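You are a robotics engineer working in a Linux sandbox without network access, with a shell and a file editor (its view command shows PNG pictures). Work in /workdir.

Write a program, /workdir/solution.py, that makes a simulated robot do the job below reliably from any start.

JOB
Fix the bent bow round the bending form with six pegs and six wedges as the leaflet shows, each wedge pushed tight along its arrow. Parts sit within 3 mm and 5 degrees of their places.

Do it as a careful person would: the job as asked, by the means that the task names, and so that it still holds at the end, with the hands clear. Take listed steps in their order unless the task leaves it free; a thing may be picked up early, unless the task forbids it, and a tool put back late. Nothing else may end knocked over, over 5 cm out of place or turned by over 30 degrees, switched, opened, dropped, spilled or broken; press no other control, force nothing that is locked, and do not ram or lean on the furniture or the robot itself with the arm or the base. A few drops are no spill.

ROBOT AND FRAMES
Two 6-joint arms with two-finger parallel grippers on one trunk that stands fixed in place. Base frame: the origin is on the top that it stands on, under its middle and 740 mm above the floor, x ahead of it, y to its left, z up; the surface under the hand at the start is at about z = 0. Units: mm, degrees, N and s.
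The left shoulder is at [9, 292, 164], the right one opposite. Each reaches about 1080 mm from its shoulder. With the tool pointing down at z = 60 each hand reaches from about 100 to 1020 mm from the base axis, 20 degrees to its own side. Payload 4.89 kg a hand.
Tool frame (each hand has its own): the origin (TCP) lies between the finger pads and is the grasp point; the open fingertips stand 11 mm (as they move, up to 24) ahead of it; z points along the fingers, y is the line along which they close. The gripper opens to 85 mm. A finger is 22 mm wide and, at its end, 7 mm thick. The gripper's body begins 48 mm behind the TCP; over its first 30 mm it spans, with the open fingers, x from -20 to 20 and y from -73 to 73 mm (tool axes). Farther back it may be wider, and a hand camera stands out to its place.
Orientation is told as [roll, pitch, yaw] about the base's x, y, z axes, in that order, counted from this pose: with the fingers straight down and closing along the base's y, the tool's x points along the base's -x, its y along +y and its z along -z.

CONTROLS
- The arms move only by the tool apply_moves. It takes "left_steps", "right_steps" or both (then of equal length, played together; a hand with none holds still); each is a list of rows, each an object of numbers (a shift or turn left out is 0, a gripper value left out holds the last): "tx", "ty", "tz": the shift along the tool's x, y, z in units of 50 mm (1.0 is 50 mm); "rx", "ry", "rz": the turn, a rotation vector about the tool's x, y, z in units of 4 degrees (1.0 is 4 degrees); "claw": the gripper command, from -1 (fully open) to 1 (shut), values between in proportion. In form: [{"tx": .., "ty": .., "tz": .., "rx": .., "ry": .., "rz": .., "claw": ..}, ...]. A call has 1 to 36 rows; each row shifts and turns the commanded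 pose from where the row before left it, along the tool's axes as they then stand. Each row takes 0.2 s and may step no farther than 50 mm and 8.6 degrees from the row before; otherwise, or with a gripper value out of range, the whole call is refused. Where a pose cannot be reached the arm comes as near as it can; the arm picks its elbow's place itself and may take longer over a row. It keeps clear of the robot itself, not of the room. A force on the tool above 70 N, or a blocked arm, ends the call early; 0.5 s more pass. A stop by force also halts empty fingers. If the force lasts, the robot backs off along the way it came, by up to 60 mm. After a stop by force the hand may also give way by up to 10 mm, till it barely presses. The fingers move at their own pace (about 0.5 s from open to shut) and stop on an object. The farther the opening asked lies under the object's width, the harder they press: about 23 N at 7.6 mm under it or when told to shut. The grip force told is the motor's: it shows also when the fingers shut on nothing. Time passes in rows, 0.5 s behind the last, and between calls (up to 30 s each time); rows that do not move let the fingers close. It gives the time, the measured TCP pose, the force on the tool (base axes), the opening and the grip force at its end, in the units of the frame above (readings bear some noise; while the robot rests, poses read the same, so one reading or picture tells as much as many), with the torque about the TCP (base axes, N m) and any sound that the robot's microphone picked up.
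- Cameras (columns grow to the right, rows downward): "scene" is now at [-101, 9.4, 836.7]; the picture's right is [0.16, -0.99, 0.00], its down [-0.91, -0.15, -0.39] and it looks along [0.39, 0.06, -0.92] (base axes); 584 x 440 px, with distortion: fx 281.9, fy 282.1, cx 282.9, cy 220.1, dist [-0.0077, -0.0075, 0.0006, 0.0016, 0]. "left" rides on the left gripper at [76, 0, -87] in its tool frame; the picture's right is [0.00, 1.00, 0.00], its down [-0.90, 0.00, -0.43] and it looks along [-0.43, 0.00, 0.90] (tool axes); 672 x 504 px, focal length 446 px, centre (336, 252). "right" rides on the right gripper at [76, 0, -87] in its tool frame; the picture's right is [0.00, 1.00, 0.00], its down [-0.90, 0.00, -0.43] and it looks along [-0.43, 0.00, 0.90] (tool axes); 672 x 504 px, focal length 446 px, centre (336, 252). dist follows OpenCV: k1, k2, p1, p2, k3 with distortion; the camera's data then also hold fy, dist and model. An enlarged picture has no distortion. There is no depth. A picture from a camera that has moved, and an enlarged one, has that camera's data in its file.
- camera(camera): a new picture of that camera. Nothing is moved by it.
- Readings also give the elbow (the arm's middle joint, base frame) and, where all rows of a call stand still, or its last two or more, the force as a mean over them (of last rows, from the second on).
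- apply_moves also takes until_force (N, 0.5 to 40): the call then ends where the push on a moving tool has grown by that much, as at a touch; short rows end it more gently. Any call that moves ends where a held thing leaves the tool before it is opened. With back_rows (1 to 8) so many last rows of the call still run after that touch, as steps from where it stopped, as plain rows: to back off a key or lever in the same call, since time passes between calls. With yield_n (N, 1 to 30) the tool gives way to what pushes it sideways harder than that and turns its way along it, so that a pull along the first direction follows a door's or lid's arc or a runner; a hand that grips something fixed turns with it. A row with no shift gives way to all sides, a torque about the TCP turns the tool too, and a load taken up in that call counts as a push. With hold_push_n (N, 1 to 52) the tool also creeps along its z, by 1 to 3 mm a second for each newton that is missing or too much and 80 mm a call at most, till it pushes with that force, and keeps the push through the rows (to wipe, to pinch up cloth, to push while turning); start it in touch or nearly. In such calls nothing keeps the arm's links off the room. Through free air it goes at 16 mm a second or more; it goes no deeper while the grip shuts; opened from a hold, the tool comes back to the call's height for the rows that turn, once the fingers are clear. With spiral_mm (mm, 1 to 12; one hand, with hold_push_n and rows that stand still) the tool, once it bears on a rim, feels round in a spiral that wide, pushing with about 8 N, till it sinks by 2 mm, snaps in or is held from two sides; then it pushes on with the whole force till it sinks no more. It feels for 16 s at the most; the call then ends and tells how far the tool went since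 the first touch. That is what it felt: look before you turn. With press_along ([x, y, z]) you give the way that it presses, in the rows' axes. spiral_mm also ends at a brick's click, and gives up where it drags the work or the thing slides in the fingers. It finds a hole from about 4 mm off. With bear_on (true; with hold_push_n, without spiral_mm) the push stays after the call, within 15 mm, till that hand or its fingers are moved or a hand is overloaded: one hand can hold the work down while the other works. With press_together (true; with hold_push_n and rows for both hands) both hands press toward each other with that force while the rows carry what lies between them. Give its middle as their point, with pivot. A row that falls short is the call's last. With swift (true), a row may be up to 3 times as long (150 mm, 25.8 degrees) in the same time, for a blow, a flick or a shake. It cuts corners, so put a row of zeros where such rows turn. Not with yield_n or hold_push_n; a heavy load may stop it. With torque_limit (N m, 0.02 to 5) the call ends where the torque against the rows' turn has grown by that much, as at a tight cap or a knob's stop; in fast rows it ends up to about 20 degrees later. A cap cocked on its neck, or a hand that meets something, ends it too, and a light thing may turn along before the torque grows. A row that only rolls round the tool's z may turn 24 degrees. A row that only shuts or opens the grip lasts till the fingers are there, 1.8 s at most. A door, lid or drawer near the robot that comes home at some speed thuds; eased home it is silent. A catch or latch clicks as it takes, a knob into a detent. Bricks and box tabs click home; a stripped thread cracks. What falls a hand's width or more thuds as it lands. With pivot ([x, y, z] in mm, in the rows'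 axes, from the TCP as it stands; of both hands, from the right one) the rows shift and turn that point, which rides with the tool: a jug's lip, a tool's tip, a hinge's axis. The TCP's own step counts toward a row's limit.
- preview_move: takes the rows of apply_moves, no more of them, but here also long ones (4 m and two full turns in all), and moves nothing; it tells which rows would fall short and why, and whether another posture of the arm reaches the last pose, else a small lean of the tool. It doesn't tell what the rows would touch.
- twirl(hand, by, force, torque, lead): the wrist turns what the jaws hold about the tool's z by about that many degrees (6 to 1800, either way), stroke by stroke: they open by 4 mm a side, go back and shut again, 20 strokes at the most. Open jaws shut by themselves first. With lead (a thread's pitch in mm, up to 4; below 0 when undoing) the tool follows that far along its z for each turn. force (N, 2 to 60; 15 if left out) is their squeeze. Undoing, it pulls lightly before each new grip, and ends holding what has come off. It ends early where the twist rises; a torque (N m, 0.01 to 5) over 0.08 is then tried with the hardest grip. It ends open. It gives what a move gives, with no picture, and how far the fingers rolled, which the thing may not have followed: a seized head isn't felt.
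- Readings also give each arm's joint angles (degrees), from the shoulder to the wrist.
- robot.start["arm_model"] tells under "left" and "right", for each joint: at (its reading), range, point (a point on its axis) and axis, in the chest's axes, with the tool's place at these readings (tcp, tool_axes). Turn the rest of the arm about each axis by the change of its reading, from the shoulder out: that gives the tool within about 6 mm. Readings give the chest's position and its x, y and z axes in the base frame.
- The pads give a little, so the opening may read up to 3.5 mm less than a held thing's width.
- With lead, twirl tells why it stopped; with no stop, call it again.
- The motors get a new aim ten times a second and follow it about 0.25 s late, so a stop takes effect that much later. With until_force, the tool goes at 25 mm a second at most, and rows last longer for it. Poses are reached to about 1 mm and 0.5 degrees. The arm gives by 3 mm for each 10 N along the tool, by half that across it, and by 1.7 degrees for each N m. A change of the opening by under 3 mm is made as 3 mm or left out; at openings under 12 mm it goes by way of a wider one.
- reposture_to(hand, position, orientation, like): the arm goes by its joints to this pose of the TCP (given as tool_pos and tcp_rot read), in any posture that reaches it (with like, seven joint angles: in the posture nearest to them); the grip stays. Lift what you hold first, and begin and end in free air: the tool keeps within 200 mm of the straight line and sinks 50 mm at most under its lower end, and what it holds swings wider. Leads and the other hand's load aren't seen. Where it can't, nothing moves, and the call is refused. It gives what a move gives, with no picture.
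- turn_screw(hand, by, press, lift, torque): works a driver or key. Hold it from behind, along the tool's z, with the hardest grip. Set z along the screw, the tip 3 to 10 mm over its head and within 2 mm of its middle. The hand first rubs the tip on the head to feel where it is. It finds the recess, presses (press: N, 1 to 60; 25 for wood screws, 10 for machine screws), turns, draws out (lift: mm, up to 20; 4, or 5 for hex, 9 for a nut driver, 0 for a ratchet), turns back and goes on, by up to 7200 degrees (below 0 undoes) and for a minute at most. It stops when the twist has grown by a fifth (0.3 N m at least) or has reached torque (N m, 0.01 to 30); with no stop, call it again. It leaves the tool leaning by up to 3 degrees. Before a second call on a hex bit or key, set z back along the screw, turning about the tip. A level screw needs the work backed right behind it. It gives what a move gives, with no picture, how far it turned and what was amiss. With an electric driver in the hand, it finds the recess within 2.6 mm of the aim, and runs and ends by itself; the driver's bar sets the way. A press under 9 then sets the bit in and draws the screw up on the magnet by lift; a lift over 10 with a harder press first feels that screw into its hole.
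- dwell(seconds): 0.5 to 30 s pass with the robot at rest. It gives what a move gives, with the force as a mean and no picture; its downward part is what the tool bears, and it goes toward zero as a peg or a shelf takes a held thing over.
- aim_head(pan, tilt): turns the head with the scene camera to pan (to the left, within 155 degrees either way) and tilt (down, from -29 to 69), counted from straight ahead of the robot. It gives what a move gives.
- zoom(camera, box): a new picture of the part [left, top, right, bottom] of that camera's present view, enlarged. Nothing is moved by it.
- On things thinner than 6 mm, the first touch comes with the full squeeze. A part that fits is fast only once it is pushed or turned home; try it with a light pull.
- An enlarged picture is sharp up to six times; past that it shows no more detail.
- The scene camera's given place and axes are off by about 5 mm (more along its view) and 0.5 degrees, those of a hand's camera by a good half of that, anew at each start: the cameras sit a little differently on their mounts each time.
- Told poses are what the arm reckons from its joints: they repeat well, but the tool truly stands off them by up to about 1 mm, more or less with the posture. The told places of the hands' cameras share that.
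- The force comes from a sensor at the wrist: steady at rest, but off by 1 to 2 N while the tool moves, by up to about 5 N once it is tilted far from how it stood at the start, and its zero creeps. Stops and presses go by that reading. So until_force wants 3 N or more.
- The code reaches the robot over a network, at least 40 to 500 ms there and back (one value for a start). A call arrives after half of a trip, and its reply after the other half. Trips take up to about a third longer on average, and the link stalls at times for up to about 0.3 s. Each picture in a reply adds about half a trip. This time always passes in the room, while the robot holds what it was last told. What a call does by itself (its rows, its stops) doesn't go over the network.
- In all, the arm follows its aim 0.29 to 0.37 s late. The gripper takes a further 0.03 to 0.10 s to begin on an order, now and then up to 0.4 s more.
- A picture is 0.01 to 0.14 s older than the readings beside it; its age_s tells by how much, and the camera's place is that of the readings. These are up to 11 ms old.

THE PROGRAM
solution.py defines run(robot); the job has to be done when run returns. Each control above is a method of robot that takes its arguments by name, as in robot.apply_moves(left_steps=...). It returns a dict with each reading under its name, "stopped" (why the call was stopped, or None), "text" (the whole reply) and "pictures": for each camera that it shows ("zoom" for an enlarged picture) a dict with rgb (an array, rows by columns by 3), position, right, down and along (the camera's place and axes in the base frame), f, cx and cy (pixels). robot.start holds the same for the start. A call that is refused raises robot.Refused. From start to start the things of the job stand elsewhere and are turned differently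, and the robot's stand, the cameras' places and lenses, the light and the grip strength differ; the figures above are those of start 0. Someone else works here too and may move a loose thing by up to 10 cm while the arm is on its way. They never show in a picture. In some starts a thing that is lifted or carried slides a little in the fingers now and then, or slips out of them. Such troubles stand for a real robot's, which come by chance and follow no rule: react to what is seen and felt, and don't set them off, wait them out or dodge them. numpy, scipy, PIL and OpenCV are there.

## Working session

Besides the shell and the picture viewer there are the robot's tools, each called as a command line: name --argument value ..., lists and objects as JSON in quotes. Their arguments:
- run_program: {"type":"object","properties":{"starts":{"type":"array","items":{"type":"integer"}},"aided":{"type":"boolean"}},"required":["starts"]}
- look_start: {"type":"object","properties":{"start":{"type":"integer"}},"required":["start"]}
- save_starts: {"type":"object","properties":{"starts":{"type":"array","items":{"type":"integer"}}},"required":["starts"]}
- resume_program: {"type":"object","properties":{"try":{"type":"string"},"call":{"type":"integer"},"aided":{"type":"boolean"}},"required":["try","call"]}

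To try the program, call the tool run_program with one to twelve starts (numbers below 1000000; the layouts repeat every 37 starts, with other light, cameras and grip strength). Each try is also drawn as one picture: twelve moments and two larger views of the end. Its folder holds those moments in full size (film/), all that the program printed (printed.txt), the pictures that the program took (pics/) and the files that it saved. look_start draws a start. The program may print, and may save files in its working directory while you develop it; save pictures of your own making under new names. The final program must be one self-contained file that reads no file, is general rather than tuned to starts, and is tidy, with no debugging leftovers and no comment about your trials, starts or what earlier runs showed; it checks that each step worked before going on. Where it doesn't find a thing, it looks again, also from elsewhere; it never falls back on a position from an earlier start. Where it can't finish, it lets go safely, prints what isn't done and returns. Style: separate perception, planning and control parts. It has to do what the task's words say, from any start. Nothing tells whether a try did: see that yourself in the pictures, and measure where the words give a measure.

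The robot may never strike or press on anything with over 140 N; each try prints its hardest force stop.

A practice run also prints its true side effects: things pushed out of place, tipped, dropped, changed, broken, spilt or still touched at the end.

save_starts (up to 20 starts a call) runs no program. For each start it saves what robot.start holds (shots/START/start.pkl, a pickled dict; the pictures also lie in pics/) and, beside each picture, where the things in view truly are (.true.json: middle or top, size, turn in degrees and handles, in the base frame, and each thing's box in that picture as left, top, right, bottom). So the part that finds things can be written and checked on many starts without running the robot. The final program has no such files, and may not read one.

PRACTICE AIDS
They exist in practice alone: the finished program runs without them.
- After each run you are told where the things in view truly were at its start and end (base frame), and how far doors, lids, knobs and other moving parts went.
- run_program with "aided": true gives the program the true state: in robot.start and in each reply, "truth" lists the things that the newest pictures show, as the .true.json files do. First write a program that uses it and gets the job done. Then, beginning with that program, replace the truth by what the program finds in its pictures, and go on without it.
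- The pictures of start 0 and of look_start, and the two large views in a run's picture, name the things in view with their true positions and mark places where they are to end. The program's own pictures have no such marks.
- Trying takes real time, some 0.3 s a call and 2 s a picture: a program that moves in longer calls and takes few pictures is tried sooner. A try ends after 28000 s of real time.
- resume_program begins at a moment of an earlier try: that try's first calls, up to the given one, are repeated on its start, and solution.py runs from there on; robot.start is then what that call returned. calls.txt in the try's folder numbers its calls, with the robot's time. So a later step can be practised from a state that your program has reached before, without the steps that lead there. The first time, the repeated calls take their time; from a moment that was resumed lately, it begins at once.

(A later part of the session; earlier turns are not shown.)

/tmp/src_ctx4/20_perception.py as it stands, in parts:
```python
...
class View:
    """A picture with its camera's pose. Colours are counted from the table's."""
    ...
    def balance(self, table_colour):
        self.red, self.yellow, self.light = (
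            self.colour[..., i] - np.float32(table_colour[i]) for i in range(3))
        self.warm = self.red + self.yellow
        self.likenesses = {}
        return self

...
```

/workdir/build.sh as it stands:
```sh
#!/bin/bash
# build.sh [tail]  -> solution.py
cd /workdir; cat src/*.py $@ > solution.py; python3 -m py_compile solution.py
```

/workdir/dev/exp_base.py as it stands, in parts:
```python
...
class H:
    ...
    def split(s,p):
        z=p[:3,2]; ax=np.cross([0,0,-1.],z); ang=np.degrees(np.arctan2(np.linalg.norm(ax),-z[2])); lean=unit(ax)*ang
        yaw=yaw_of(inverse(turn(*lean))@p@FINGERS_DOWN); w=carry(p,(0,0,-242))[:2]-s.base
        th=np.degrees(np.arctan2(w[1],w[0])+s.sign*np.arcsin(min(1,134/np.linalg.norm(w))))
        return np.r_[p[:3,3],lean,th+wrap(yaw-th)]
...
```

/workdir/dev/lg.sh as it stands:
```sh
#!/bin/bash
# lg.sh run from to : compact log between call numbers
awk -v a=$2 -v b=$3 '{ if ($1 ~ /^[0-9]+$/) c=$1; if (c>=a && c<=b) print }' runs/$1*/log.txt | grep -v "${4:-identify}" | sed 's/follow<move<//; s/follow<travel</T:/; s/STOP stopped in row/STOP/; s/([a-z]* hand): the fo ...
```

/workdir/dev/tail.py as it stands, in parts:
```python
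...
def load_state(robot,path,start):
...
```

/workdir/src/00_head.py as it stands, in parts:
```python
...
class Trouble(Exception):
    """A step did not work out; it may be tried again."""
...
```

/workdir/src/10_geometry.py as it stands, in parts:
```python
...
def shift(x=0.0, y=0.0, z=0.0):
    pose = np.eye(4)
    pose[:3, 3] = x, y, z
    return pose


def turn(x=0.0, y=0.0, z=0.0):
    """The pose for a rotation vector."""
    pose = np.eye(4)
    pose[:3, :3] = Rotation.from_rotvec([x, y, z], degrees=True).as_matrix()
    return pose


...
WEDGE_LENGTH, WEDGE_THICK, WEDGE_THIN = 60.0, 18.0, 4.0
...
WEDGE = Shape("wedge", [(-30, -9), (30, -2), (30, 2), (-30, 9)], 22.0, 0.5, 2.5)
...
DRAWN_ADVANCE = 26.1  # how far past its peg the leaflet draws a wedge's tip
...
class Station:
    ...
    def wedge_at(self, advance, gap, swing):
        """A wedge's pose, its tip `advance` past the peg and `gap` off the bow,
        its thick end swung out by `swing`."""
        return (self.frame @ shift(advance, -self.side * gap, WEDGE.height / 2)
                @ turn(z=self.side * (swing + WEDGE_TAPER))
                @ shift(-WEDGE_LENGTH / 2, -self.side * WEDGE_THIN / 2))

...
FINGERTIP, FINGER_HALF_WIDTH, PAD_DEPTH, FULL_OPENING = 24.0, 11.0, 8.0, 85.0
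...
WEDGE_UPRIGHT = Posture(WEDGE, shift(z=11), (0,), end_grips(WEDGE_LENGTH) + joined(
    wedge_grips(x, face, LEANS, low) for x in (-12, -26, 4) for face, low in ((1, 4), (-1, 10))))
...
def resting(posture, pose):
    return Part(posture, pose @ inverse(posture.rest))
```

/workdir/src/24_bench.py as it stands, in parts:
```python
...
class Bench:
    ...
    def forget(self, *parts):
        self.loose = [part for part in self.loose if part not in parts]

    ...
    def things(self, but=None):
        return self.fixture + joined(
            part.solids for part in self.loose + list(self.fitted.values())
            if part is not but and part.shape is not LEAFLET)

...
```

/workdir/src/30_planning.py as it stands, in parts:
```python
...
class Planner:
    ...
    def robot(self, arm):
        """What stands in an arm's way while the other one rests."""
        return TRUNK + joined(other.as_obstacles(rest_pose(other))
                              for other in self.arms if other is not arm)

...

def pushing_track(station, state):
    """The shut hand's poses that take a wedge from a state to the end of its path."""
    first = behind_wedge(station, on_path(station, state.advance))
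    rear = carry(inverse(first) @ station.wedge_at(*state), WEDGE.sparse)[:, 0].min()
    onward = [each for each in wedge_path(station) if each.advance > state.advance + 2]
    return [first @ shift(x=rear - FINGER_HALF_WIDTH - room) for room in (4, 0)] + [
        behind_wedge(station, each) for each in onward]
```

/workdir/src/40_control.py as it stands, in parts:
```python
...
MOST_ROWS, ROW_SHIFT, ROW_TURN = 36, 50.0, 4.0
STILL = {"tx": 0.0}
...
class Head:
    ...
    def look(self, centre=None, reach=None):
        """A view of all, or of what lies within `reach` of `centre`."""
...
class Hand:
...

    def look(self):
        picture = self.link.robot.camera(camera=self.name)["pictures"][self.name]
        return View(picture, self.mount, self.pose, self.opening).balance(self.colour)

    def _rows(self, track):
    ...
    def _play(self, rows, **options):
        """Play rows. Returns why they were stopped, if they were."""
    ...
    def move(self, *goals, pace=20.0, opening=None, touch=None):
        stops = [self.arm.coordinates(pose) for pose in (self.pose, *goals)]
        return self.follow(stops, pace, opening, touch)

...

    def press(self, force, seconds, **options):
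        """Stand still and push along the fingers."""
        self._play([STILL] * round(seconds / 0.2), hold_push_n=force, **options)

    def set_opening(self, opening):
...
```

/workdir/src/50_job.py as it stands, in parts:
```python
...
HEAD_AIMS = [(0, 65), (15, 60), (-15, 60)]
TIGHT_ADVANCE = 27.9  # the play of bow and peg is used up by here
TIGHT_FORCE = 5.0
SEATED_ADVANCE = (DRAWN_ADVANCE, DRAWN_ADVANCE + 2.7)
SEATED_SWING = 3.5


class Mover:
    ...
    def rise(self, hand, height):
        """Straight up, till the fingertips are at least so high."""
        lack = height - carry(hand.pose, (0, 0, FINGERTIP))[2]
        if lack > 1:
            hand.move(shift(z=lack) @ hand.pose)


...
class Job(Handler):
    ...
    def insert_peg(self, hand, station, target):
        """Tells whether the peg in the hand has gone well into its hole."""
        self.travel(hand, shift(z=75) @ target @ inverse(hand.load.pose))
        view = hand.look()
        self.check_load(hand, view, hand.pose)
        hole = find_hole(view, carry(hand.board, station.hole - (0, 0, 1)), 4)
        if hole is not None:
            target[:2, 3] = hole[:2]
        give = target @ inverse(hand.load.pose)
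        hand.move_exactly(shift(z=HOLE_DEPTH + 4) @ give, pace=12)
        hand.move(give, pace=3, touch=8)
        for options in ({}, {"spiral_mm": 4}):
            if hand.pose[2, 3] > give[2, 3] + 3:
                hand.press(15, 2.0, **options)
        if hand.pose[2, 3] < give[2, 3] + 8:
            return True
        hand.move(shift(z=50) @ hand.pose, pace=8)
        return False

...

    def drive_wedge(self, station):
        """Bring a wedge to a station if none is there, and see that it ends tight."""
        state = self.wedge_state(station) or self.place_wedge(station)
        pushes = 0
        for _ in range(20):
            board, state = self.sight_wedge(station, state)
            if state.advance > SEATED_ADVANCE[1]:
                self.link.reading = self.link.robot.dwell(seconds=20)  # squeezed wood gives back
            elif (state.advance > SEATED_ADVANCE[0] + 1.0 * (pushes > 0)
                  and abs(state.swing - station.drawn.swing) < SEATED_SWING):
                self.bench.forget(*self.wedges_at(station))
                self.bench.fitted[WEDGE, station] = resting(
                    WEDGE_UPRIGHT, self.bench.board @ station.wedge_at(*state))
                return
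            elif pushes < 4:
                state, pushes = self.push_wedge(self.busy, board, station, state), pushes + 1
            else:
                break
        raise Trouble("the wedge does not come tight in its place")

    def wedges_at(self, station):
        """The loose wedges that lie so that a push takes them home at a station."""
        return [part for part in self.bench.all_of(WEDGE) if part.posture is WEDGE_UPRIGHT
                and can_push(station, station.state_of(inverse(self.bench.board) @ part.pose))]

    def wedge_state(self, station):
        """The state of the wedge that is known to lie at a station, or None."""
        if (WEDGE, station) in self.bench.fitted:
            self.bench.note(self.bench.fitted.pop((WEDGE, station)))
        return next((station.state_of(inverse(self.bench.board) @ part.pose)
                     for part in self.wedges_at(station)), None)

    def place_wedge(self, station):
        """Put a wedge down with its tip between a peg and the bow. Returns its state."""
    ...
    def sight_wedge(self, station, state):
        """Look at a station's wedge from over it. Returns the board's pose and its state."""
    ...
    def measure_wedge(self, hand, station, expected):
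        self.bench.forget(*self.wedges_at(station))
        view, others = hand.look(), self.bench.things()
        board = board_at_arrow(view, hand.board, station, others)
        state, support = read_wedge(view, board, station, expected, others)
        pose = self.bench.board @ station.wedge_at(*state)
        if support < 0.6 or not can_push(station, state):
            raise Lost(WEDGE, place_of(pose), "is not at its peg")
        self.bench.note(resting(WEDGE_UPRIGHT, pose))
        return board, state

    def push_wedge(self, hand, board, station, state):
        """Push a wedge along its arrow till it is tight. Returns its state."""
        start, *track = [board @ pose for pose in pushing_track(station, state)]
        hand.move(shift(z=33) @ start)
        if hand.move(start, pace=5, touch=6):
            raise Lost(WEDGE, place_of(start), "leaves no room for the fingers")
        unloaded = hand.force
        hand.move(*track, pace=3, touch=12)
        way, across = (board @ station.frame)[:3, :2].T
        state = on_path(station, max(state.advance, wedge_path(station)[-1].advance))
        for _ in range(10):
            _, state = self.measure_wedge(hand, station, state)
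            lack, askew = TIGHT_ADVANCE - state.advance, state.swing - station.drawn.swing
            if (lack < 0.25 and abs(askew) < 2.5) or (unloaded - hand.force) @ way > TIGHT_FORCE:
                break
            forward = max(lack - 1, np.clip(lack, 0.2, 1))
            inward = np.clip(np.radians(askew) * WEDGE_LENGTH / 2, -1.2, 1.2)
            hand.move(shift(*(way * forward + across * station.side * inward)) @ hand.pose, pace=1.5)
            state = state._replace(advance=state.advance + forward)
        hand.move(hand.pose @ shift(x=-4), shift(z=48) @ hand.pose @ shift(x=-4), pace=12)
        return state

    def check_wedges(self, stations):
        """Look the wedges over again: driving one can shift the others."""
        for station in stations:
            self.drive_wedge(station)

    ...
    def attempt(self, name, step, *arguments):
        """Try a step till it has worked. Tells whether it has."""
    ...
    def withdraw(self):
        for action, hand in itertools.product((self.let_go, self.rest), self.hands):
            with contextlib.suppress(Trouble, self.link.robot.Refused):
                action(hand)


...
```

```bash
cd /workdir && python3 - <<'EOF'
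p='src/40_control.py'; s=open(p).read()
s=s.replace('''    def look(self):
        picture = self.link.robot.camera(camera=self.name)["pictures"][self.name]
        return View(picture, self.mount, self.pose, self.opening).balance(self.colour)
''','''    def look(self, fingers_hide=True):
        picture = self.link.robot.camera(camera=self.name)["pictures"][self.name]
        tool = self.pose if fingers_hide else None
        return View(picture, self.mount, tool, self.opening).balance(self.colour)
''')
s=s.replace('''    def press(self, force, seconds, **options):
        """Stand still and push along the fingers."""
        self._play([STILL] * round(seconds / 0.2), hold_push_n=force, **options)
''','''    def press(self, force, slide=0.0, **options):
        """Push along the fingers for two seconds, and slide so far along the tool's x."""
        rows = [STILL] * 5 + [{"tx": slide / 5 / ROW_SHIFT}] * 5
        self._play(rows, hold_push_n=force, **options)
''')
open(p,'w').write(s)
p='src/50_job.py'; s=open(p).read()
s=s.replace("hand.press(15, 2.0, **options)","hand.press(15, **options)")
s=s.replace('''TIGHT_ADVANCE = 27.9  # the play of bow and peg is used up by here
TIGHT_FORCE = 5.0
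SEATED_ADVANCE = (DRAWN_ADVANCE, DRAWN_ADVANCE + 2.7)
SEATED_SWING = 3.5
''','''TIGHT_ADVANCE, TIGHT_FORCE = 28.0, 5.0  # the play of bow and peg is used up by either
SEATED_ADVANCE, SEATED_SWING = (DRAWN_ADVANCE + 0.5, DRAWN_ADVANCE + 2.8), 3.5
''')
i=s.index('    def drive_wedge'); j=s.index('    def wedges_at')
s=s[:i]+'''    def drive_wedge(self, station):
        """Bring a wedge to a station if none is there, and see that it ends tight."""
        state = self.wedge_state(station) or self.place_wedge(station)
        for _ in range(5):
            board, state = self.sight_wedge(station, state)
            askew = abs(state.swing - station.drawn.swing) > SEATED_SWING
            if state.advance > SEATED_ADVANCE[1] - 0.4 * askew:
                self.ease_wedge(self.busy, board, station, state)
            elif state.advance < SEATED_ADVANCE[0] or askew:
                state = self.push_wedge(self.busy, board, station, state)
            else:
                self.bench.forget(*self.wedges_at(station))
                self.bench.fitted[WEDGE, station] = resting(
                    WEDGE_UPRIGHT, self.bench.board @ station.wedge_at(*state))
                return
        raise Trouble("the wedge does not come tight in its place")

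'''+s[j:]
s=s.replace("view, others = hand.look(), self.bench.things()\n        board = board_at_arrow","view, others = hand.look(fingers_hide=False), self.bench.things()\n        board = board_at_arrow")
s=s.replace('''            if (lack < 0.25 and abs(askew) < 2.5) or (unloaded - hand.force) @ way > TIGHT_FORCE:
                break
            forward = max(lack - 1, np.clip(lack, 0.2, 1))
            inward = np.clip(np.radians(askew) * WEDGE_LENGTH / 2, -1.2, 1.2)
''','''            if (lack < 0.25 and abs(askew) < 3) or (unloaded - hand.force) @ way > TIGHT_FORCE:
                break
            forward = max(lack - 1.2, np.clip(lack, 0, 0.8))
            inward = np.clip(askew / 4, -1.5, 1.5)
''')
s=s.replace('''    def check_wedges(self''','''    def ease_wedge(self, hand, board, station, state):
        """Press on a wedge that has gone too far, and draw it back a little."""
        on_top = board @ on_wedge(station, state)
        hand.move(shift(z=30) @ on_top)
        hand.move(shift(z=-4) @ on_top, pace=3, touch=5)
        hand.press(12, slide=TIGHT_ADVANCE - state.advance - 0.5)
        self.rise(hand, 83)

    def check_wedges(self''')
open(p,'w').write(s)
p='src/30_planning.py'; s=open(p).read()
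s=s.replace('''def pushing_track(''','''def on_wedge(station, state):
    """The shut hand on top of a wedge's thick end, in the board's frame."""
    return (station.wedge_at(*state) @ shift(4 - WEDGE_LENGTH / 2, 0, WEDGE.height / 2 + FINGERTIP)
            @ turn(x=180))


def pushing_track(''')
open(p,'w').write(s)
EOF
cat > dev/x_ease.py <<'EOF'
def main(robot):
    run,call,idx=RESUME
    job,name=load_state(robot,f'/workdir/runs/{run}/state_{call}.pkl',int(run.split('start')[1]))
    steps=job.steps()
    while steps[0][0]!=name: steps.pop(0)
    steps=steps[:idx]
    while steps and job.attempt(*steps[0]): steps.pop(0)
    job.withdraw()
EOF
ls runs/018_start0/state* runs/018_start8/state*; tail -3 runs/018_start0/calls.txt;  tail -3 runs/018_start8/calls.txt; dev/lg.sh 018_start0 420 430; sed -n 415,432p runs/018_start0/calls.txt;  dev/lg.sh 018_start8 252 260;  sed -n 250,262p runs/018_start8/calls.txt
```

```text
runs/018_start0/state_1065.pkl
runs/018_start0/state_113.pkl
runs/018_start0/state_132.pkl
runs/018_start0/state_148.pkl
runs/018_start0/state_165.pkl
runs/018_start0/state_181.pkl
runs/018_start0/state_198.pkl
runs/018_start0/state_214.pkl
runs/018_start0/state_244.pkl
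runs/018_start0/state_274.pkl
runs/018_start0/state_304.pkl
runs/018_start0/state_313.pkl
runs/018_start0/state_343.pkl
runs/018_start0/state_386.pkl
runs/018_start0/state_65.pkl
runs/018_start8/state_112.pkl
runs/018_start8/state_130.pkl
runs/018_start8/state_146.pkl
runs/018_start8/state_163.pkl
runs/018_start8/state_180.pkl
runs/018_start8/state_197.pkl
runs/018_start8/state_227.pkl
runs/018_start8/state_65.pkl
runs/018_start8/state_897.pkl
runs/018_start8/state_93.pkl
1066 4227.4 s apply_moves
1067 4227.6 s preview_move
1068 4235.3 s apply_moves
899 4146.5 s preview_move
900 4154.6 s apply_moves
901 4156.2 s apply_moves
 420 t698.7 r push_wedge rows 6 [429.6, -59.7, 59.8] [-0.2, -0.6, 14.4] F [5.9, 2.6, 0.1] w 0.0 
 421 camera measure_wedge<push_wedge<drive_wedge 'right'}
  arrow [-0.63  0.15]
  wedge [28.95 -1.24  2.53] 0.87 [([389.0, -68.0, 42.0], -171.0, 1)]
 422 t700.9 r push_wedge rows 6 [431.5, -59.5, 106.8] [-0.3, -0.2, 14.5] F [-0.4, 0.7, -0.1] w 0.0 
 424 t702.0 r T:sight_wedge rows 2 [441.9, -58.7, 106.7] [-0.2, 0.4, 14.0] F [-0.1, 0.6, -0.2] w 0.0 
 425 camera measure_wedge<sight_wedge<drive_wedge 'right'}
  arrow [-0.72  0.04]
  wedge [29.63  0.31  0.03] 0.91 [([390.0, -68.0, 42.0], -168.0, 0)]
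 426 dwell attempt<g<run {'seconds': 20}
 428 t724.0 r T:sight_wedge rows 2 [439.9, -59.0, 107.6] [0.2, -0.2, 14.0] F [0.2, 0.5, -0.4] w 0.0 
 429 camera measure_wedge<sight_wedge<drive_wedge 'right'}
  arrow [-0.66  0.16]
  wedge [29.51  0.32  0.06] 0.88 [([390.0, -68.0, 42.0], -168.0, 0)]
 430 dwell attempt<g<run {'seconds': 20}
415 689.1 s camera
416 690.5 s apply_moves
417 692.8 s apply_moves
418 696.5 s apply_moves
419 696.6 s camera
420 698.7 s apply_moves
421 698.8 s camera
422 700.9 s apply_moves
423 700.9 s preview_move
424 702.0 s apply_moves
425 702.1 s camera
426 722.9 s dwell
427 722.9 s preview_move
428 724.0 s apply_moves
429 724.1 s camera
430 744.9 s dwell
431 745.0 s preview_move
432 746.1 s apply_moves
 252 t511.3 r push_wedge rows 2 [333.6, 76.1, 59.4] [0.1, -0.2, 6.6] F [3.7, -0.6, 0.1] w 0.0 
 253 camera measure_wedge<push_wedge<drive_wedge 'right'}
  arrow [-0.31 -0.19]
  wedge [27.78  0.25 -0.06] 0.82 [([293.0, 65.0, 41.0], -173.0, 1)]
 254 t514.1 r push_wedge rows 7 [336.8, 76.6, 107.0] [0.2, -0.1, 6.6] F [-0.5, 0.1, -0.6] w 0.0 
 256 t515.6 r T:sight_wedge rows 2 [346.3, 78.0, 106.9] [-0.3, 0.1, 6.6] F [-0.4, -0.3, -0.6] w 0.0 
 257 camera measure_wedge<sight_wedge<drive_wedge 'right'}
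  arrow [-0.4  -0.17]
  wedge [29.29 -0.2   0.64] 0.84 [([293.0, 65.0, 41.0], -173.0, 1)]
 258 dwell attempt<g<run {'seconds': 20}
 260 t538.2 r T:sight_wedge rows 2 [345.1, 76.9, 106.7] [0.2, -0.1, 6.1] F [-0.4, -0.2, -0.3] w 0.0 
250 509.4 s apply_moves
251 509.6 s camera
252 511.3 s apply_moves
253 511.5 s camera
254 514.1 s apply_moves
255 514.3 s preview_move
256 515.6 s apply_moves
257 515.8 s camera
258 536.8 s dwell
259 537.0 s preview_move
260 538.2 s apply_moves
261 538.4 s camera
262 559.4 s dwell
```

```bash
cd /workdir && echo "RESUME=('018_start0',1065,2)" > /tmp/r.py && ./build.sh dev/tail.py dev/x_ease.py /tmp/r.py && echo ok
```

```text
ok
```

resume_program --try "018_start0" --call 425 --aided true

```text
start 0: the program ran to its end; ended at 744 s after 31 calls; force stops 0; side effects: none; picture: runs/019_start0/film.png
truly, at the start (base frame, mm): bent oak bow middle [321.0, 430.0, 10.0], turned 107.0 degrees; walnut peg middle [414.0, -212.0, 40.0], turned -72.0 degrees; cherry wedge middle [35.0, -287.0, 11.0], turned -110.0 degrees; walnut peg middle [429.0, -260.0, 40.0], turned -72.0 degrees; cherry wedge middle [294.0, -237.0, 11.0], turned -19.0 degrees; walnut peg middle [444.0, -307.0, 40.0], turned -72.0 degrees; cherry wedge middle [582.0, -257.0, 11.0], turned -153.0 degrees; walnut peg middle [462.0, -197.0, 40.0], turned -72.0 degrees; cherry wedge middle [583.0, -368.0, 11.0], turned 63.0 degrees; walnut peg middle [477.0, -245.0, 40.0], turned -72.0 degrees; cherry wedge middle [164.0, -78.0, 11.0], turned 24.0 degrees; walnut peg middle [492.0, -292.0, 40.0], turned -72.0 degrees; leaflet middle [622.0, 72.0, 133.0], turned -91.0 degrees; peg block middle [453.0, -252.0, 13.0], turned -72.0 degrees
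truly, at the end (base frame, mm): bent oak bow middle [361.0, 45.0, 40.0], turned -90.0 degrees; walnut peg middle [476.0, 94.0, 39.0], turned -61.0 degrees; cherry wedge middle [295.0, -74.0, 41.0], turned 173.0 degrees; walnut peg middle [394.0, 171.0, 39.0], turned -64.0 degrees; cherry wedge middle [464.0, 88.0, 41.0], turned 116.0 degrees; walnut peg middle [476.0, -3.0, 39.0], turned -59.0 degrees; cherry wedge middle [392.0, 158.0, 41.0], turned 168.0 degrees; walnut peg middle [294.0, 178.0, 39.0], turned -65.0 degrees; cherry wedge middle [464.0, 2.0, 41.0], turned -116.0 degrees; walnut peg middle [294.0, -88.0, 39.0], turned -43.0 degrees; cherry wedge middle [296.0, 165.0, 41.0], turned -173.0 degrees; walnut peg middle [394.0, -81.0, 39.0], turned -60.0 degrees; cherry wedge middle [391.0, -68.0, 41.0], turned -168.0 degrees
done: drive the right shoulder wedge
done: check the wedges with the right ones in
```

```bash
cd /workdir && dev/lg.sh 019_start0 0 2000 "arrow\|identify"
```

```text
 1067 t703.4 r T:sight_wedge rows 2 [440.6, -58.8, 107.7] [0.2, -0.2, 14.0] F [0.1, 0.8, -0.6] w 0.0 
 1068 camera measure_wedge<sight_wedge<drive_wedge 'right'}
  wedge [29.49  0.29  0.01] 0.9 [([390.0, -68.0, 42.0], -168.0, 0)]
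 1069 t705.0 r ease_wedge rows 3 [413.8, -61.5, 106.0] [0.2, -0.2, 12.4] F [-0.1, 0.8, -0.4] w 0.0 
 1070 t708.2 r ease_wedge rows 13 [414.2, -61.2, 76.5] [-0.3, 0.0, 12.4] F [0.0, 1.1, 0.9] w 0.0 STOP 13 
 1071 t710.9 r press<ease_wedge<drive_wedge rows 10 [414.9, -60.7, 76.4] [-0.3, 0.2, 12.5] F [-5.7, -0.8, 11.5] w 0.0 
 1072 t712.3 r rise rows 3 [415.7, -60.9, 102.4] [-0.3, -0.3, 12.5] F [0.0, 0.8, -0.4] w 0.0 
 1074 t713.5 r T:sight_wedge rows 2 [441.1, -58.6, 107.1] [-0.3, 0.3, 13.9] F [-0.4, 0.7, -0.3] w 0.0 
 1075 camera measure_wedge<sight_wedge<drive_wedge 'right'}
  wedge [28.62  0.3   0.08] 0.9 [([391.0, -68.0, 41.0], -168.0, 0)]
##### done: drive the right shoulder wedge | call 1075 real 343
 1077 t717.1 r T:sight_wedge rows 13 [488.9, 45.3, 108.4] [0.3, 0.4, -63.4] F [0.3, 0.7, 0.2] w 0.0 
 1078 camera measure_wedge<sight_wedge<drive_wedge 'right'}
  wedge [27.9   1.25 -1.47] 0.89 [([464.0, 88.0, 41.0], 116.0, 0)]
 1080 t720.7 r T:sight_wedge rows 12 [344.6, 179.8, 106.2] [-0.1, 0.2, 6.6] F [0.0, 0.8, 0.0] w 0.0 
 1081 camera measure_wedge<sight_wedge<drive_wedge 'right'}
  wedge [26.72  0.29  0.74] 0.88 [([296.0, 165.0, 41.0], -173.0, 0)]
 1083 t724.9 r T:sight_wedge rows 15 [440.3, 152.5, 107.3] [0.1, -0.1, -13.3] F [-0.5, 0.6, -0.4] w 0.0 
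 1084 camera measure_wedge<sight_wedge<drive_wedge 'right'}
  wedge [27.49  0.74 -0.37] 0.9 [([392.0, 158.0, 41.0], 168.0, 0)]
 1086 t728.7 r T:sight_wedge rows 13 [488.9, 47.9, 107.3] [-0.1, 0.0, 63.8] F [-0.2, 0.9, -0.4] w 0.0 
 1087 camera measure_wedge<sight_wedge<drive_wedge 'right'}
  wedge [28.34  0.9  -1.23] 0.9 [([464.0, 2.0, 41.0], -116.0, 0)]
 1089 t732.3 r T:sight_wedge rows 12 [344.0, -86.7, 107.3] [0.0, 0.3, -6.3] F [0.0, 0.8, 0.1] w 0.0 
 1090 camera measure_wedge<sight_wedge<drive_wedge 'right'}
  wedge [28.16 -0.23  0.92] 0.81 [([295.0, -74.0, 41.0], 173.0, 0)]
 1092 t734.6 r T:sight_wedge rows 6 [441.5, -58.5, 107.6] [-0.1, -0.3, 14.1] F [-0.1, 0.8, 0.4] w 0.0 
 1093 camera measure_wedge<sight_wedge<drive_wedge 'right'}
  wedge [28.62  0.21  0.11] 0.89 [([391.0, -68.0, 41.0], -168.0, 0)]
##### done: check the wedges with the right ones in | call 1093 real 359
 1094 t736.1 r rise rows 2 [441.3, -58.6, 123.6] [-0.1, -0.3, 14.1] F [0.1, 0.7, -0.5] w 0.0 
 1096 t744.0 r T:rest rows 35 [-4.1, -794.5, 342.1] [-0.2, -0.1, -79.8] F [0.2, 0.5, -0.5] w 0.0 
```

```bash
cd /workdir && sed -i 's/SEATED_ADVANCE, SEATED_SWING = (DRAWN_ADVANCE + 0.5,/SEATED_ADVANCE, SEATED_SWING = (DRAWN_ADVANCE + 0.2,/' src/50_job.py
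./build.sh dev/tail.py
```

```text
(no output)
```

run_program --starts '[39,40,42,50,60,61]' --aided true

```text
start 39: the program ran to its end; ended at 674 s after 420 calls; force stops 0; side effects: none; picture: runs/020_start39/film.png
truly, at the start (base frame, mm): bent oak bow middle [305.0, 459.0, 10.0], turned -147.0 degrees; walnut peg middle [432.0, -269.0, 40.0], turned -68.0 degrees; cherry wedge middle [371.0, -180.0, 11.0], turned -157.0 degrees; walnut peg middle [451.0, -316.0, 40.0], turned -68.0 degrees; cherry wedge middle [213.0, -65.0, 11.0], turned 78.0 degrees; walnut peg middle [470.0, -362.0, 40.0], turned -68.0 degrees; cherry wedge middle [125.0, -138.0, 11.0], turned 108.0 degrees; walnut peg middle [478.0, -250.0, 40.0], turned -68.0 degrees; cherry wedge middle [331.0, -384.0, 11.0], turned -73.0 degrees; walnut peg middle [497.0, -297.0, 40.0], turned -68.0 degrees; cherry wedge middle [357.0, -256.0, 11.0], turned -179.0 degrees; walnut peg middle [516.0, -343.0, 40.0], turned -68.0 degrees; cherry wedge middle [90.0, -244.0, 11.0], turned 86.0 degrees; leaflet middle [648.0, 45.0, 133.0], turned -90.0 degrees; peg block middle [474.0, -306.0, 13.0], turned -68.0 degrees
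truly, at the end (base frame, mm): bent oak bow middle [361.0, 45.0, 40.0], turned -90.0 degrees; walnut peg middle [476.0, 94.0, 39.0], turned -64.0 degrees; cherry wedge middle [464.0, 2.0, 41.0], turned -118.0 degrees; walnut peg middle [394.0, 171.0, 39.0], turned -63.0 degrees; cherry wedge middle [391.0, -68.0, 41.0], turned -169.0 degrees; walnut peg middle [476.0, -4.0, 39.0], turned -59.0 degrees; cherry wedge middle [464.0, 87.0, 41.0], turned 119.0 degrees; walnut peg middle [294.0, 178.0, 39.0], turned -72.0 degrees; cherry wedge middle [296.0, 165.0, 41.0], turned -173.0 degrees; walnut peg middle [294.0, -88.0, 39.0], turned -50.0 degrees; cherry wedge middle [392.0, 158.0, 41.0], turned 168.0 degrees; walnut peg middle [394.0, -81.0, 39.0], turned -59.0 degrees; cherry wedge middle [295.0, -75.0, 41.0], turned 173.0 degrees
done: find the parts
done: lay the bow
done: set the left crown peg
done: set the left leg peg
done: set the left shoulder peg
done: set the right crown peg
done: set the right leg peg
done: set the right shoulder peg
done: drive the left crown wedge
done: drive the left leg wedge
done: drive the left shoulder wedge
done: check the wedges with the left ones in
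done: drive the right crown wedge
done: drive the right leg wedge
done: drive the right shoulder wedge
done: check the wedges with the right ones in

start 40: the program ran to its end; ended at 956 s after 459 calls; force stops 0; side effects: none; picture: runs/020_start40/film.png
truly, at the start (base frame, mm): bent oak bow middle [317.0, 449.0, 10.0], turned 100.0 degrees; walnut peg middle [496.0, -205.0, 40.0], turned -91.0 degrees; cherry wedge middle [373.0, -195.0, 11.0], turned -158.0 degrees; walnut peg middle [495.0, -255.0, 40.0], turned -91.0 degrees; cherry wedge middle [168.0, -22.0, 11.0], turned 58.0 degrees; walnut peg middle [495.0, -305.0, 40.0], turned -91.0 degrees; cherry wedge middle [277.0, -228.0, 11.0], turned -28.0 degrees; walnut peg middle [546.0, -206.0, 40.0], turned -91.0 degrees; cherry wedge middle [328.0, -301.0, 11.0], turned 75.0 degrees; walnut peg middle [545.0, -256.0, 40.0], turned -91.0 degrees; cherry wedge middle [246.0, -390.0, 11.0], turned -33.0 degrees; walnut peg middle [545.0, -306.0, 40.0], turned -91.0 degrees; cherry wedge middle [660.0, -295.0, 11.0], turned -8.0 degrees; leaflet middle [640.0, 54.0, 133.0], turned -88.0 degrees; peg block middle [520.0, -255.0, 13.0], turned -91.0 degrees
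truly, at the end (base frame, mm): bent oak bow middle [361.0, 45.0, 40.0], turned -90.0 degrees; walnut peg middle [394.0, 171.0, 39.0], turned -91.0 degrees; cherry wedge middle [296.0, 165.0, 41.0], turned -173.0 degrees; walnut peg middle [476.0, 94.0, 39.0], turned -92.0 degrees; cherry wedge middle [391.0, 158.0, 41.0], turned 170.0 degrees; walnut peg middle [294.0, 178.0, 39.0], turned -105.0 degrees; cherry wedge middle [464.0, 2.0, 41.0], turned -117.0 degrees; walnut peg middle [394.0, -81.0, 39.0], turned -89.0 degrees; cherry wedge middle [464.0, 88.0, 41.0], turned 118.0 degrees; walnut peg middle [476.0, -3.0, 39.0], turned -87.0 degrees; cherry wedge middle [295.0, -74.0, 41.0], turned 173.0 degrees; walnut peg middle [294.0, -88.0, 39.0], turned -74.0 degrees; cherry wedge middle [391.0, -68.0, 41.0], turned -168.0 degrees
done: find the parts
done: lay the bow
done: set the left crown peg
done: set the left leg peg
done: set the left shoulder peg
done: set the right crown peg
done: set the right leg peg
done: set the right shoulder peg
done: drive the left crown wedge
done: drive the left leg wedge
done: drive the left shoulder wedge
done: check the wedges with the left ones in
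done: drive the right crown wedge
done: drive the right leg wedge
done: drive the right shoulder wedge
done: check the wedges with the right ones in

start 42: the program ran to its end; ended at 771 s after 476 calls; force stops 0; side effects: none; picture: runs/020_start42/film.png
truly, at the start (base frame, mm): bent oak bow middle [367.0, 299.0, 10.0], turned -79.0 degrees; walnut peg middle [421.0, -323.0, 40.0], turned -77.0 degrees; walnut peg middle [432.0, -372.0, 40.0], turned -77.0 degrees; cherry wedge middle [578.0, -318.0, 11.0], turned 131.0 degrees; walnut peg middle [442.0, -421.0, 40.0], turned -77.0 degrees; cherry wedge middle [149.0, -242.0, 11.0], turned 65.0 degrees; walnut peg middle [469.0, -312.0, 40.0], turned -77.0 degrees; walnut peg middle [480.0, -361.0, 40.0], turned -77.0 degrees; cherry wedge middle [565.0, -508.0, 11.0], turned -162.0 degrees; walnut peg middle [491.0, -410.0, 40.0], turned -77.0 degrees; cherry wedge middle [251.0, -259.0, 11.0], turned 155.0 degrees; leaflet middle [639.0, -52.0, 133.0], turned -89.0 degrees; peg block middle [456.0, -366.0, 13.0], turned -77.0 degrees
truly, at the end (base frame, mm): bent oak bow middle [361.0, -55.0, 40.0], turned -90.0 degrees; walnut peg middle [476.0, -6.0, 39.0], turned -91.0 degrees; cherry wedge middle [295.0, -174.0, 41.0], turned 173.0 degrees; walnut peg middle [394.0, 71.0, 39.0], turned -91.0 degrees; cherry wedge middle [391.0, 58.0, 41.0], turned 170.0 degrees; walnut peg middle [476.0, -103.0, 39.0], turned -85.0 degrees; cherry wedge middle [464.0, -12.0, 41.0], turned 117.0 degrees; walnut peg middle [294.0, 78.0, 39.0], turned -96.0 degrees; cherry wedge middle [391.0, -168.0, 41.0], turned -167.0 degrees; walnut peg middle [294.0, -188.0, 39.0], turned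 -73.0 degrees; cherry wedge middle [464.0, -97.0, 41.0], turned -118.0 degrees; walnut peg middle [394.0, -181.0, 39.0], turned -87.0 degrees; cherry wedge middle [296.0, 65.0, 41.0], turned -173.0 degrees
done: find the parts
done: lay the bow
done: set the left crown peg
done: set the left leg peg
done: set the left shoulder peg
done: set the right crown peg
done: set the right leg peg
done: set the right shoulder peg
done: drive the left crown wedge
done: drive the left leg wedge
done: drive the left shoulder wedge
done: check the wedges with the left ones in
done: drive the right crown wedge
done: drive the right leg wedge
done: drive the right shoulder wedge
done: check the wedges with the right ones in

start 50: the program ran to its end; ended at 231 s after 105 calls; force stops 0; side effects: bf bow is still touched; picture: runs/020_start50/film.png
truly, at the start (base frame, mm): bent oak bow middle [288.0, 401.0, 10.0], turned 123.0 degrees; walnut peg middle [489.0, -212.0, 40.0], turned -88.0 degrees; cherry wedge middle [286.0, -208.0, 11.0], turned 54.0 degrees; walnut peg middle [491.0, -262.0, 40.0], turned -88.0 degrees; walnut peg middle [493.0, -312.0, 40.0], turned -88.0 degrees; cherry wedge middle [363.0, -350.0, 11.0], turned 155.0 degrees; walnut peg middle [539.0, -210.0, 40.0], turned -88.0 degrees; cherry wedge middle [188.0, -182.0, 11.0], turned -88.0 degrees; walnut peg middle [541.0, -260.0, 40.0], turned -88.0 degrees; cherry wedge middle [197.0, -271.0, 11.0], turned -44.0 degrees; walnut peg middle [543.0, -310.0, 40.0], turned -88.0 degrees; cherry wedge middle [376.0, -223.0, 11.0], turned -159.0 degrees; leaflet middle [620.0, 56.0, 133.0], turned -89.0 degrees; peg block middle [516.0, -261.0, 13.0], turned -88.0 degrees
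truly, at the end (base frame, mm): bent oak bow middle [-104.0, -817.0, 313.0], turned -114.0 degrees; walnut peg middle [489.0, -212.0, 40.0], turned -88.0 degrees; cherry wedge middle [286.0, -208.0, 11.0], turned 54.0 degrees; walnut peg middle [491.0, -262.0, 40.0], turned -88.0 degrees; cherry wedge middle [259.0, -477.0, 11.0], turned -80.0 degrees; walnut peg middle [493.0, -312.0, 40.0], turned -88.0 degrees; cherry wedge middle [363.0, -350.0, 11.0], turned 155.0 degrees; walnut peg middle [539.0, -210.0, 40.0], turned -88.0 degrees; cherry wedge middle [188.0, -182.0, 11.0], turned -88.0 degrees; walnut peg middle [541.0, -260.0, 40.0], turned -88.0 degrees; cherry wedge middle [197.0, -271.0, 11.0], turned -44.0 degrees; walnut peg middle [543.0, -310.0, 40.0], turned -88.0 degrees; cherry wedge middle [376.0, -223.0, 11.0], turned -159.0 degrees
done: find the parts
lay the bow: the right hand fell short
lay the bow: the right hand fell short
lay the bow: the right hand fell short
lay the bow: the right hand fell short
lay the bow: the right hand fell short
lay the bow: the right hand fell short
lay the bow: the right hand fell short
lay the bow: the right hand fell short
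NOT DONE: lay the bow
NOT DONE: set the left crown peg
NOT DONE: set the left leg peg
NOT DONE: set the left shoulder peg
NOT DONE: set the right crown peg
NOT DONE: set the right leg peg
NOT DONE: set the right shoulder peg
NOT DONE: drive the left crown wedge
NOT DONE: drive the left leg wedge
NOT DONE: drive the left shoulder wedge
NOT DONE: check the wedges with the left ones in
NOT DONE: drive the right crown wedge
NOT DONE: drive the right leg wedge
NOT DONE: drive the right shoulder wedge
NOT DONE: check the wedges with the right ones in

start 60: the program ran to its end; ended at 2156 s after 988 calls; force stops 0; side effects: none; picture: runs/020_start60/film.png
truly, at the start (base frame, mm): bent oak bow middle [372.0, 429.0, 10.0], turned 91.0 degrees; walnut peg middle [466.0, -241.0, 40.0], turned -72.0 degrees; cherry wedge middle [196.0, -201.0, 11.0], turned 106.0 degrees; walnut peg middle [481.0, -289.0, 40.0], turned -72.0 degrees; cherry wedge middle [75.0, -275.0, 11.0], turned 103.0 degrees; walnut peg middle [497.0, -336.0, 40.0], turned -72.0 degrees; cherry wedge middle [251.0, -346.0, 11.0], turned -45.0 degrees; walnut peg middle [513.0, -226.0, 40.0], turned -72.0 degrees; cherry wedge middle [293.0, -212.0, 11.0], turned -22.0 degrees; walnut peg middle [529.0, -273.0, 40.0], turned -72.0 degrees; cherry wedge middle [101.0, -15.0, 11.0], turned 132.0 degrees; walnut peg middle [544.0, -321.0, 40.0], turned -72.0 degrees; cherry wedge middle [388.0, -320.0, 11.0], turned -124.0 degrees; leaflet middle [635.0, 38.0, 133.0], turned -89.0 degrees; peg block middle [505.0, -281.0, 13.0], turned -72.0 degrees
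truly, at the end (base frame, mm): bent oak bow middle [361.0, 45.0, 40.0], turned -90.0 degrees; walnut peg middle [476.0, 94.0, 39.0], turned -62.0 degrees; cherry wedge middle [464.0, 88.0, 41.0], turned 118.0 degrees; walnut peg middle [394.0, 171.0, 39.0], turned -61.0 degrees; cherry wedge middle [75.0, -275.0, 11.0], turned 103.0 degrees; walnut peg middle [476.0, -3.0, 39.0], turned -59.0 degrees; cherry wedge middle [251.0, -346.0, 11.0], turned -45.0 degrees; walnut peg middle [294.0, 178.0, 39.0], turned -69.0 degrees; cherry wedge middle [295.0, 165.0, 41.0], turned -173.0 degrees; walnut peg middle [294.0, -88.0, 39.0], turned -60.0 degrees; cherry wedge middle [101.0, -15.0, 11.0], turned 132.0 degrees; walnut peg middle [394.0, -81.0, 39.0], turned -60.0 degrees; cherry wedge middle [391.0, 158.0, 41.0], turned 169.0 degrees
done: find the parts
done: lay the bow
done: set the left crown peg
done: set the left leg peg
done: set the left shoulder peg
done: set the right crown peg
done: set the right leg peg
done: set the right shoulder peg
done: drive the left crown wedge
done: drive the left leg wedge
done: drive the left shoulder wedge
done: check the wedges with the left ones in
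drive the right crown wedge: no wedge could be taken
drive the right crown wedge: no wedge could be taken
drive the right crown wedge: no wedge could be taken
drive the right crown wedge: no wedge could be taken
drive the right crown wedge: no wedge could be taken
drive the right crown wedge: no wedge could be taken
drive the right crown wedge: no wedge could be taken
drive the right crown wedge: no wedge could be taken
NOT DONE: drive the right crown wedge
NOT DONE: drive the right leg wedge
NOT DONE: drive the right shoulder wedge
NOT DONE: check the wedges with the right ones in

start 61: the program ran to its end; ended at 347 s after 149 calls; force stops 0; side effects: bf bow is still touched; picture: runs/020_start61/film.png
truly, at the start (base frame, mm): bent oak bow middle [249.0, 371.0, 10.0], turned 100.0 degrees; walnut peg middle [427.0, -255.0, 40.0], turned -101.0 degrees; cherry wedge middle [192.0, -141.0, 11.0], turned 94.0 degrees; walnut peg middle [418.0, -304.0, 40.0], turned -101.0 degrees; cherry wedge middle [283.0, -421.0, 11.0], turned -142.0 degrees; walnut peg middle [408.0, -353.0, 40.0], turned -101.0 degrees; cherry wedge middle [360.0, -459.0, 11.0], turned -59.0 degrees; walnut peg middle [476.0, -265.0, 40.0], turned -101.0 degrees; cherry wedge middle [255.0, -223.0, 11.0], turned -51.0 degrees; walnut peg middle [467.0, -314.0, 40.0], turned -101.0 degrees; walnut peg middle [457.0, -363.0, 40.0], turned -101.0 degrees; cherry wedge middle [140.0, -283.0, 11.0], turned 6.0 degrees; leaflet middle [649.0, -25.0, 133.0], turned -91.0 degrees; peg block middle [442.0, -309.0, 13.0], turned -101.0 degrees
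truly, at the end (base frame, mm): bent oak bow middle [-102.0, -816.0, 325.0], turned -111.0 degrees; walnut peg middle [427.0, -255.0, 40.0], turned -101.0 degrees; cherry wedge middle [192.0, -141.0, 11.0], turned 94.0 degrees; walnut peg middle [418.0, -304.0, 40.0], turned -101.0 degrees; cherry wedge middle [283.0, -421.0, 11.0], turned -142.0 degrees; walnut peg middle [408.0, -353.0, 40.0], turned -101.0 degrees; cherry wedge middle [360.0, -459.0, 11.0], turned -59.0 degrees; walnut peg middle [476.0, -265.0, 40.0], turned -101.0 degrees; cherry wedge middle [255.0, -223.0, 11.0], turned -51.0 degrees; walnut peg middle [467.0, -314.0, 40.0], turned -101.0 degrees; cherry wedge middle [235.0, -504.0, 11.0], turned 160.0 degrees; walnut peg middle [457.0, -363.0, 40.0], turned -101.0 degrees; cherry wedge middle [140.0, -283.0, 11.0], turned 6.0 degrees
done: find the parts
lay the bow: the right hand fell short
lay the bow: the right hand fell short
lay the bow: the right hand fell short
lay the bow: the right hand fell short
lay the bow: the right hand fell short
lay the bow: the right hand fell short
lay the bow: the right hand fell short
lay the bow: the right hand fell short
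NOT DONE: lay the bow
NOT DONE: set the left crown peg
NOT DONE: set the left leg peg
NOT DONE: set the left shoulder peg
NOT DONE: set the right crown peg
NOT DONE: set the right leg peg
NOT DONE: set the right shoulder peg
NOT DONE: drive the left crown wedge
NOT DONE: drive the left leg wedge
NOT DONE: drive the left shoulder wedge
NOT DONE: check the wedges with the left ones in
NOT DONE: drive the right crown wedge
NOT DONE: drive the right leg wedge
NOT DONE: drive the right shoulder wedge
NOT DONE: check the wedges with the right ones in
```

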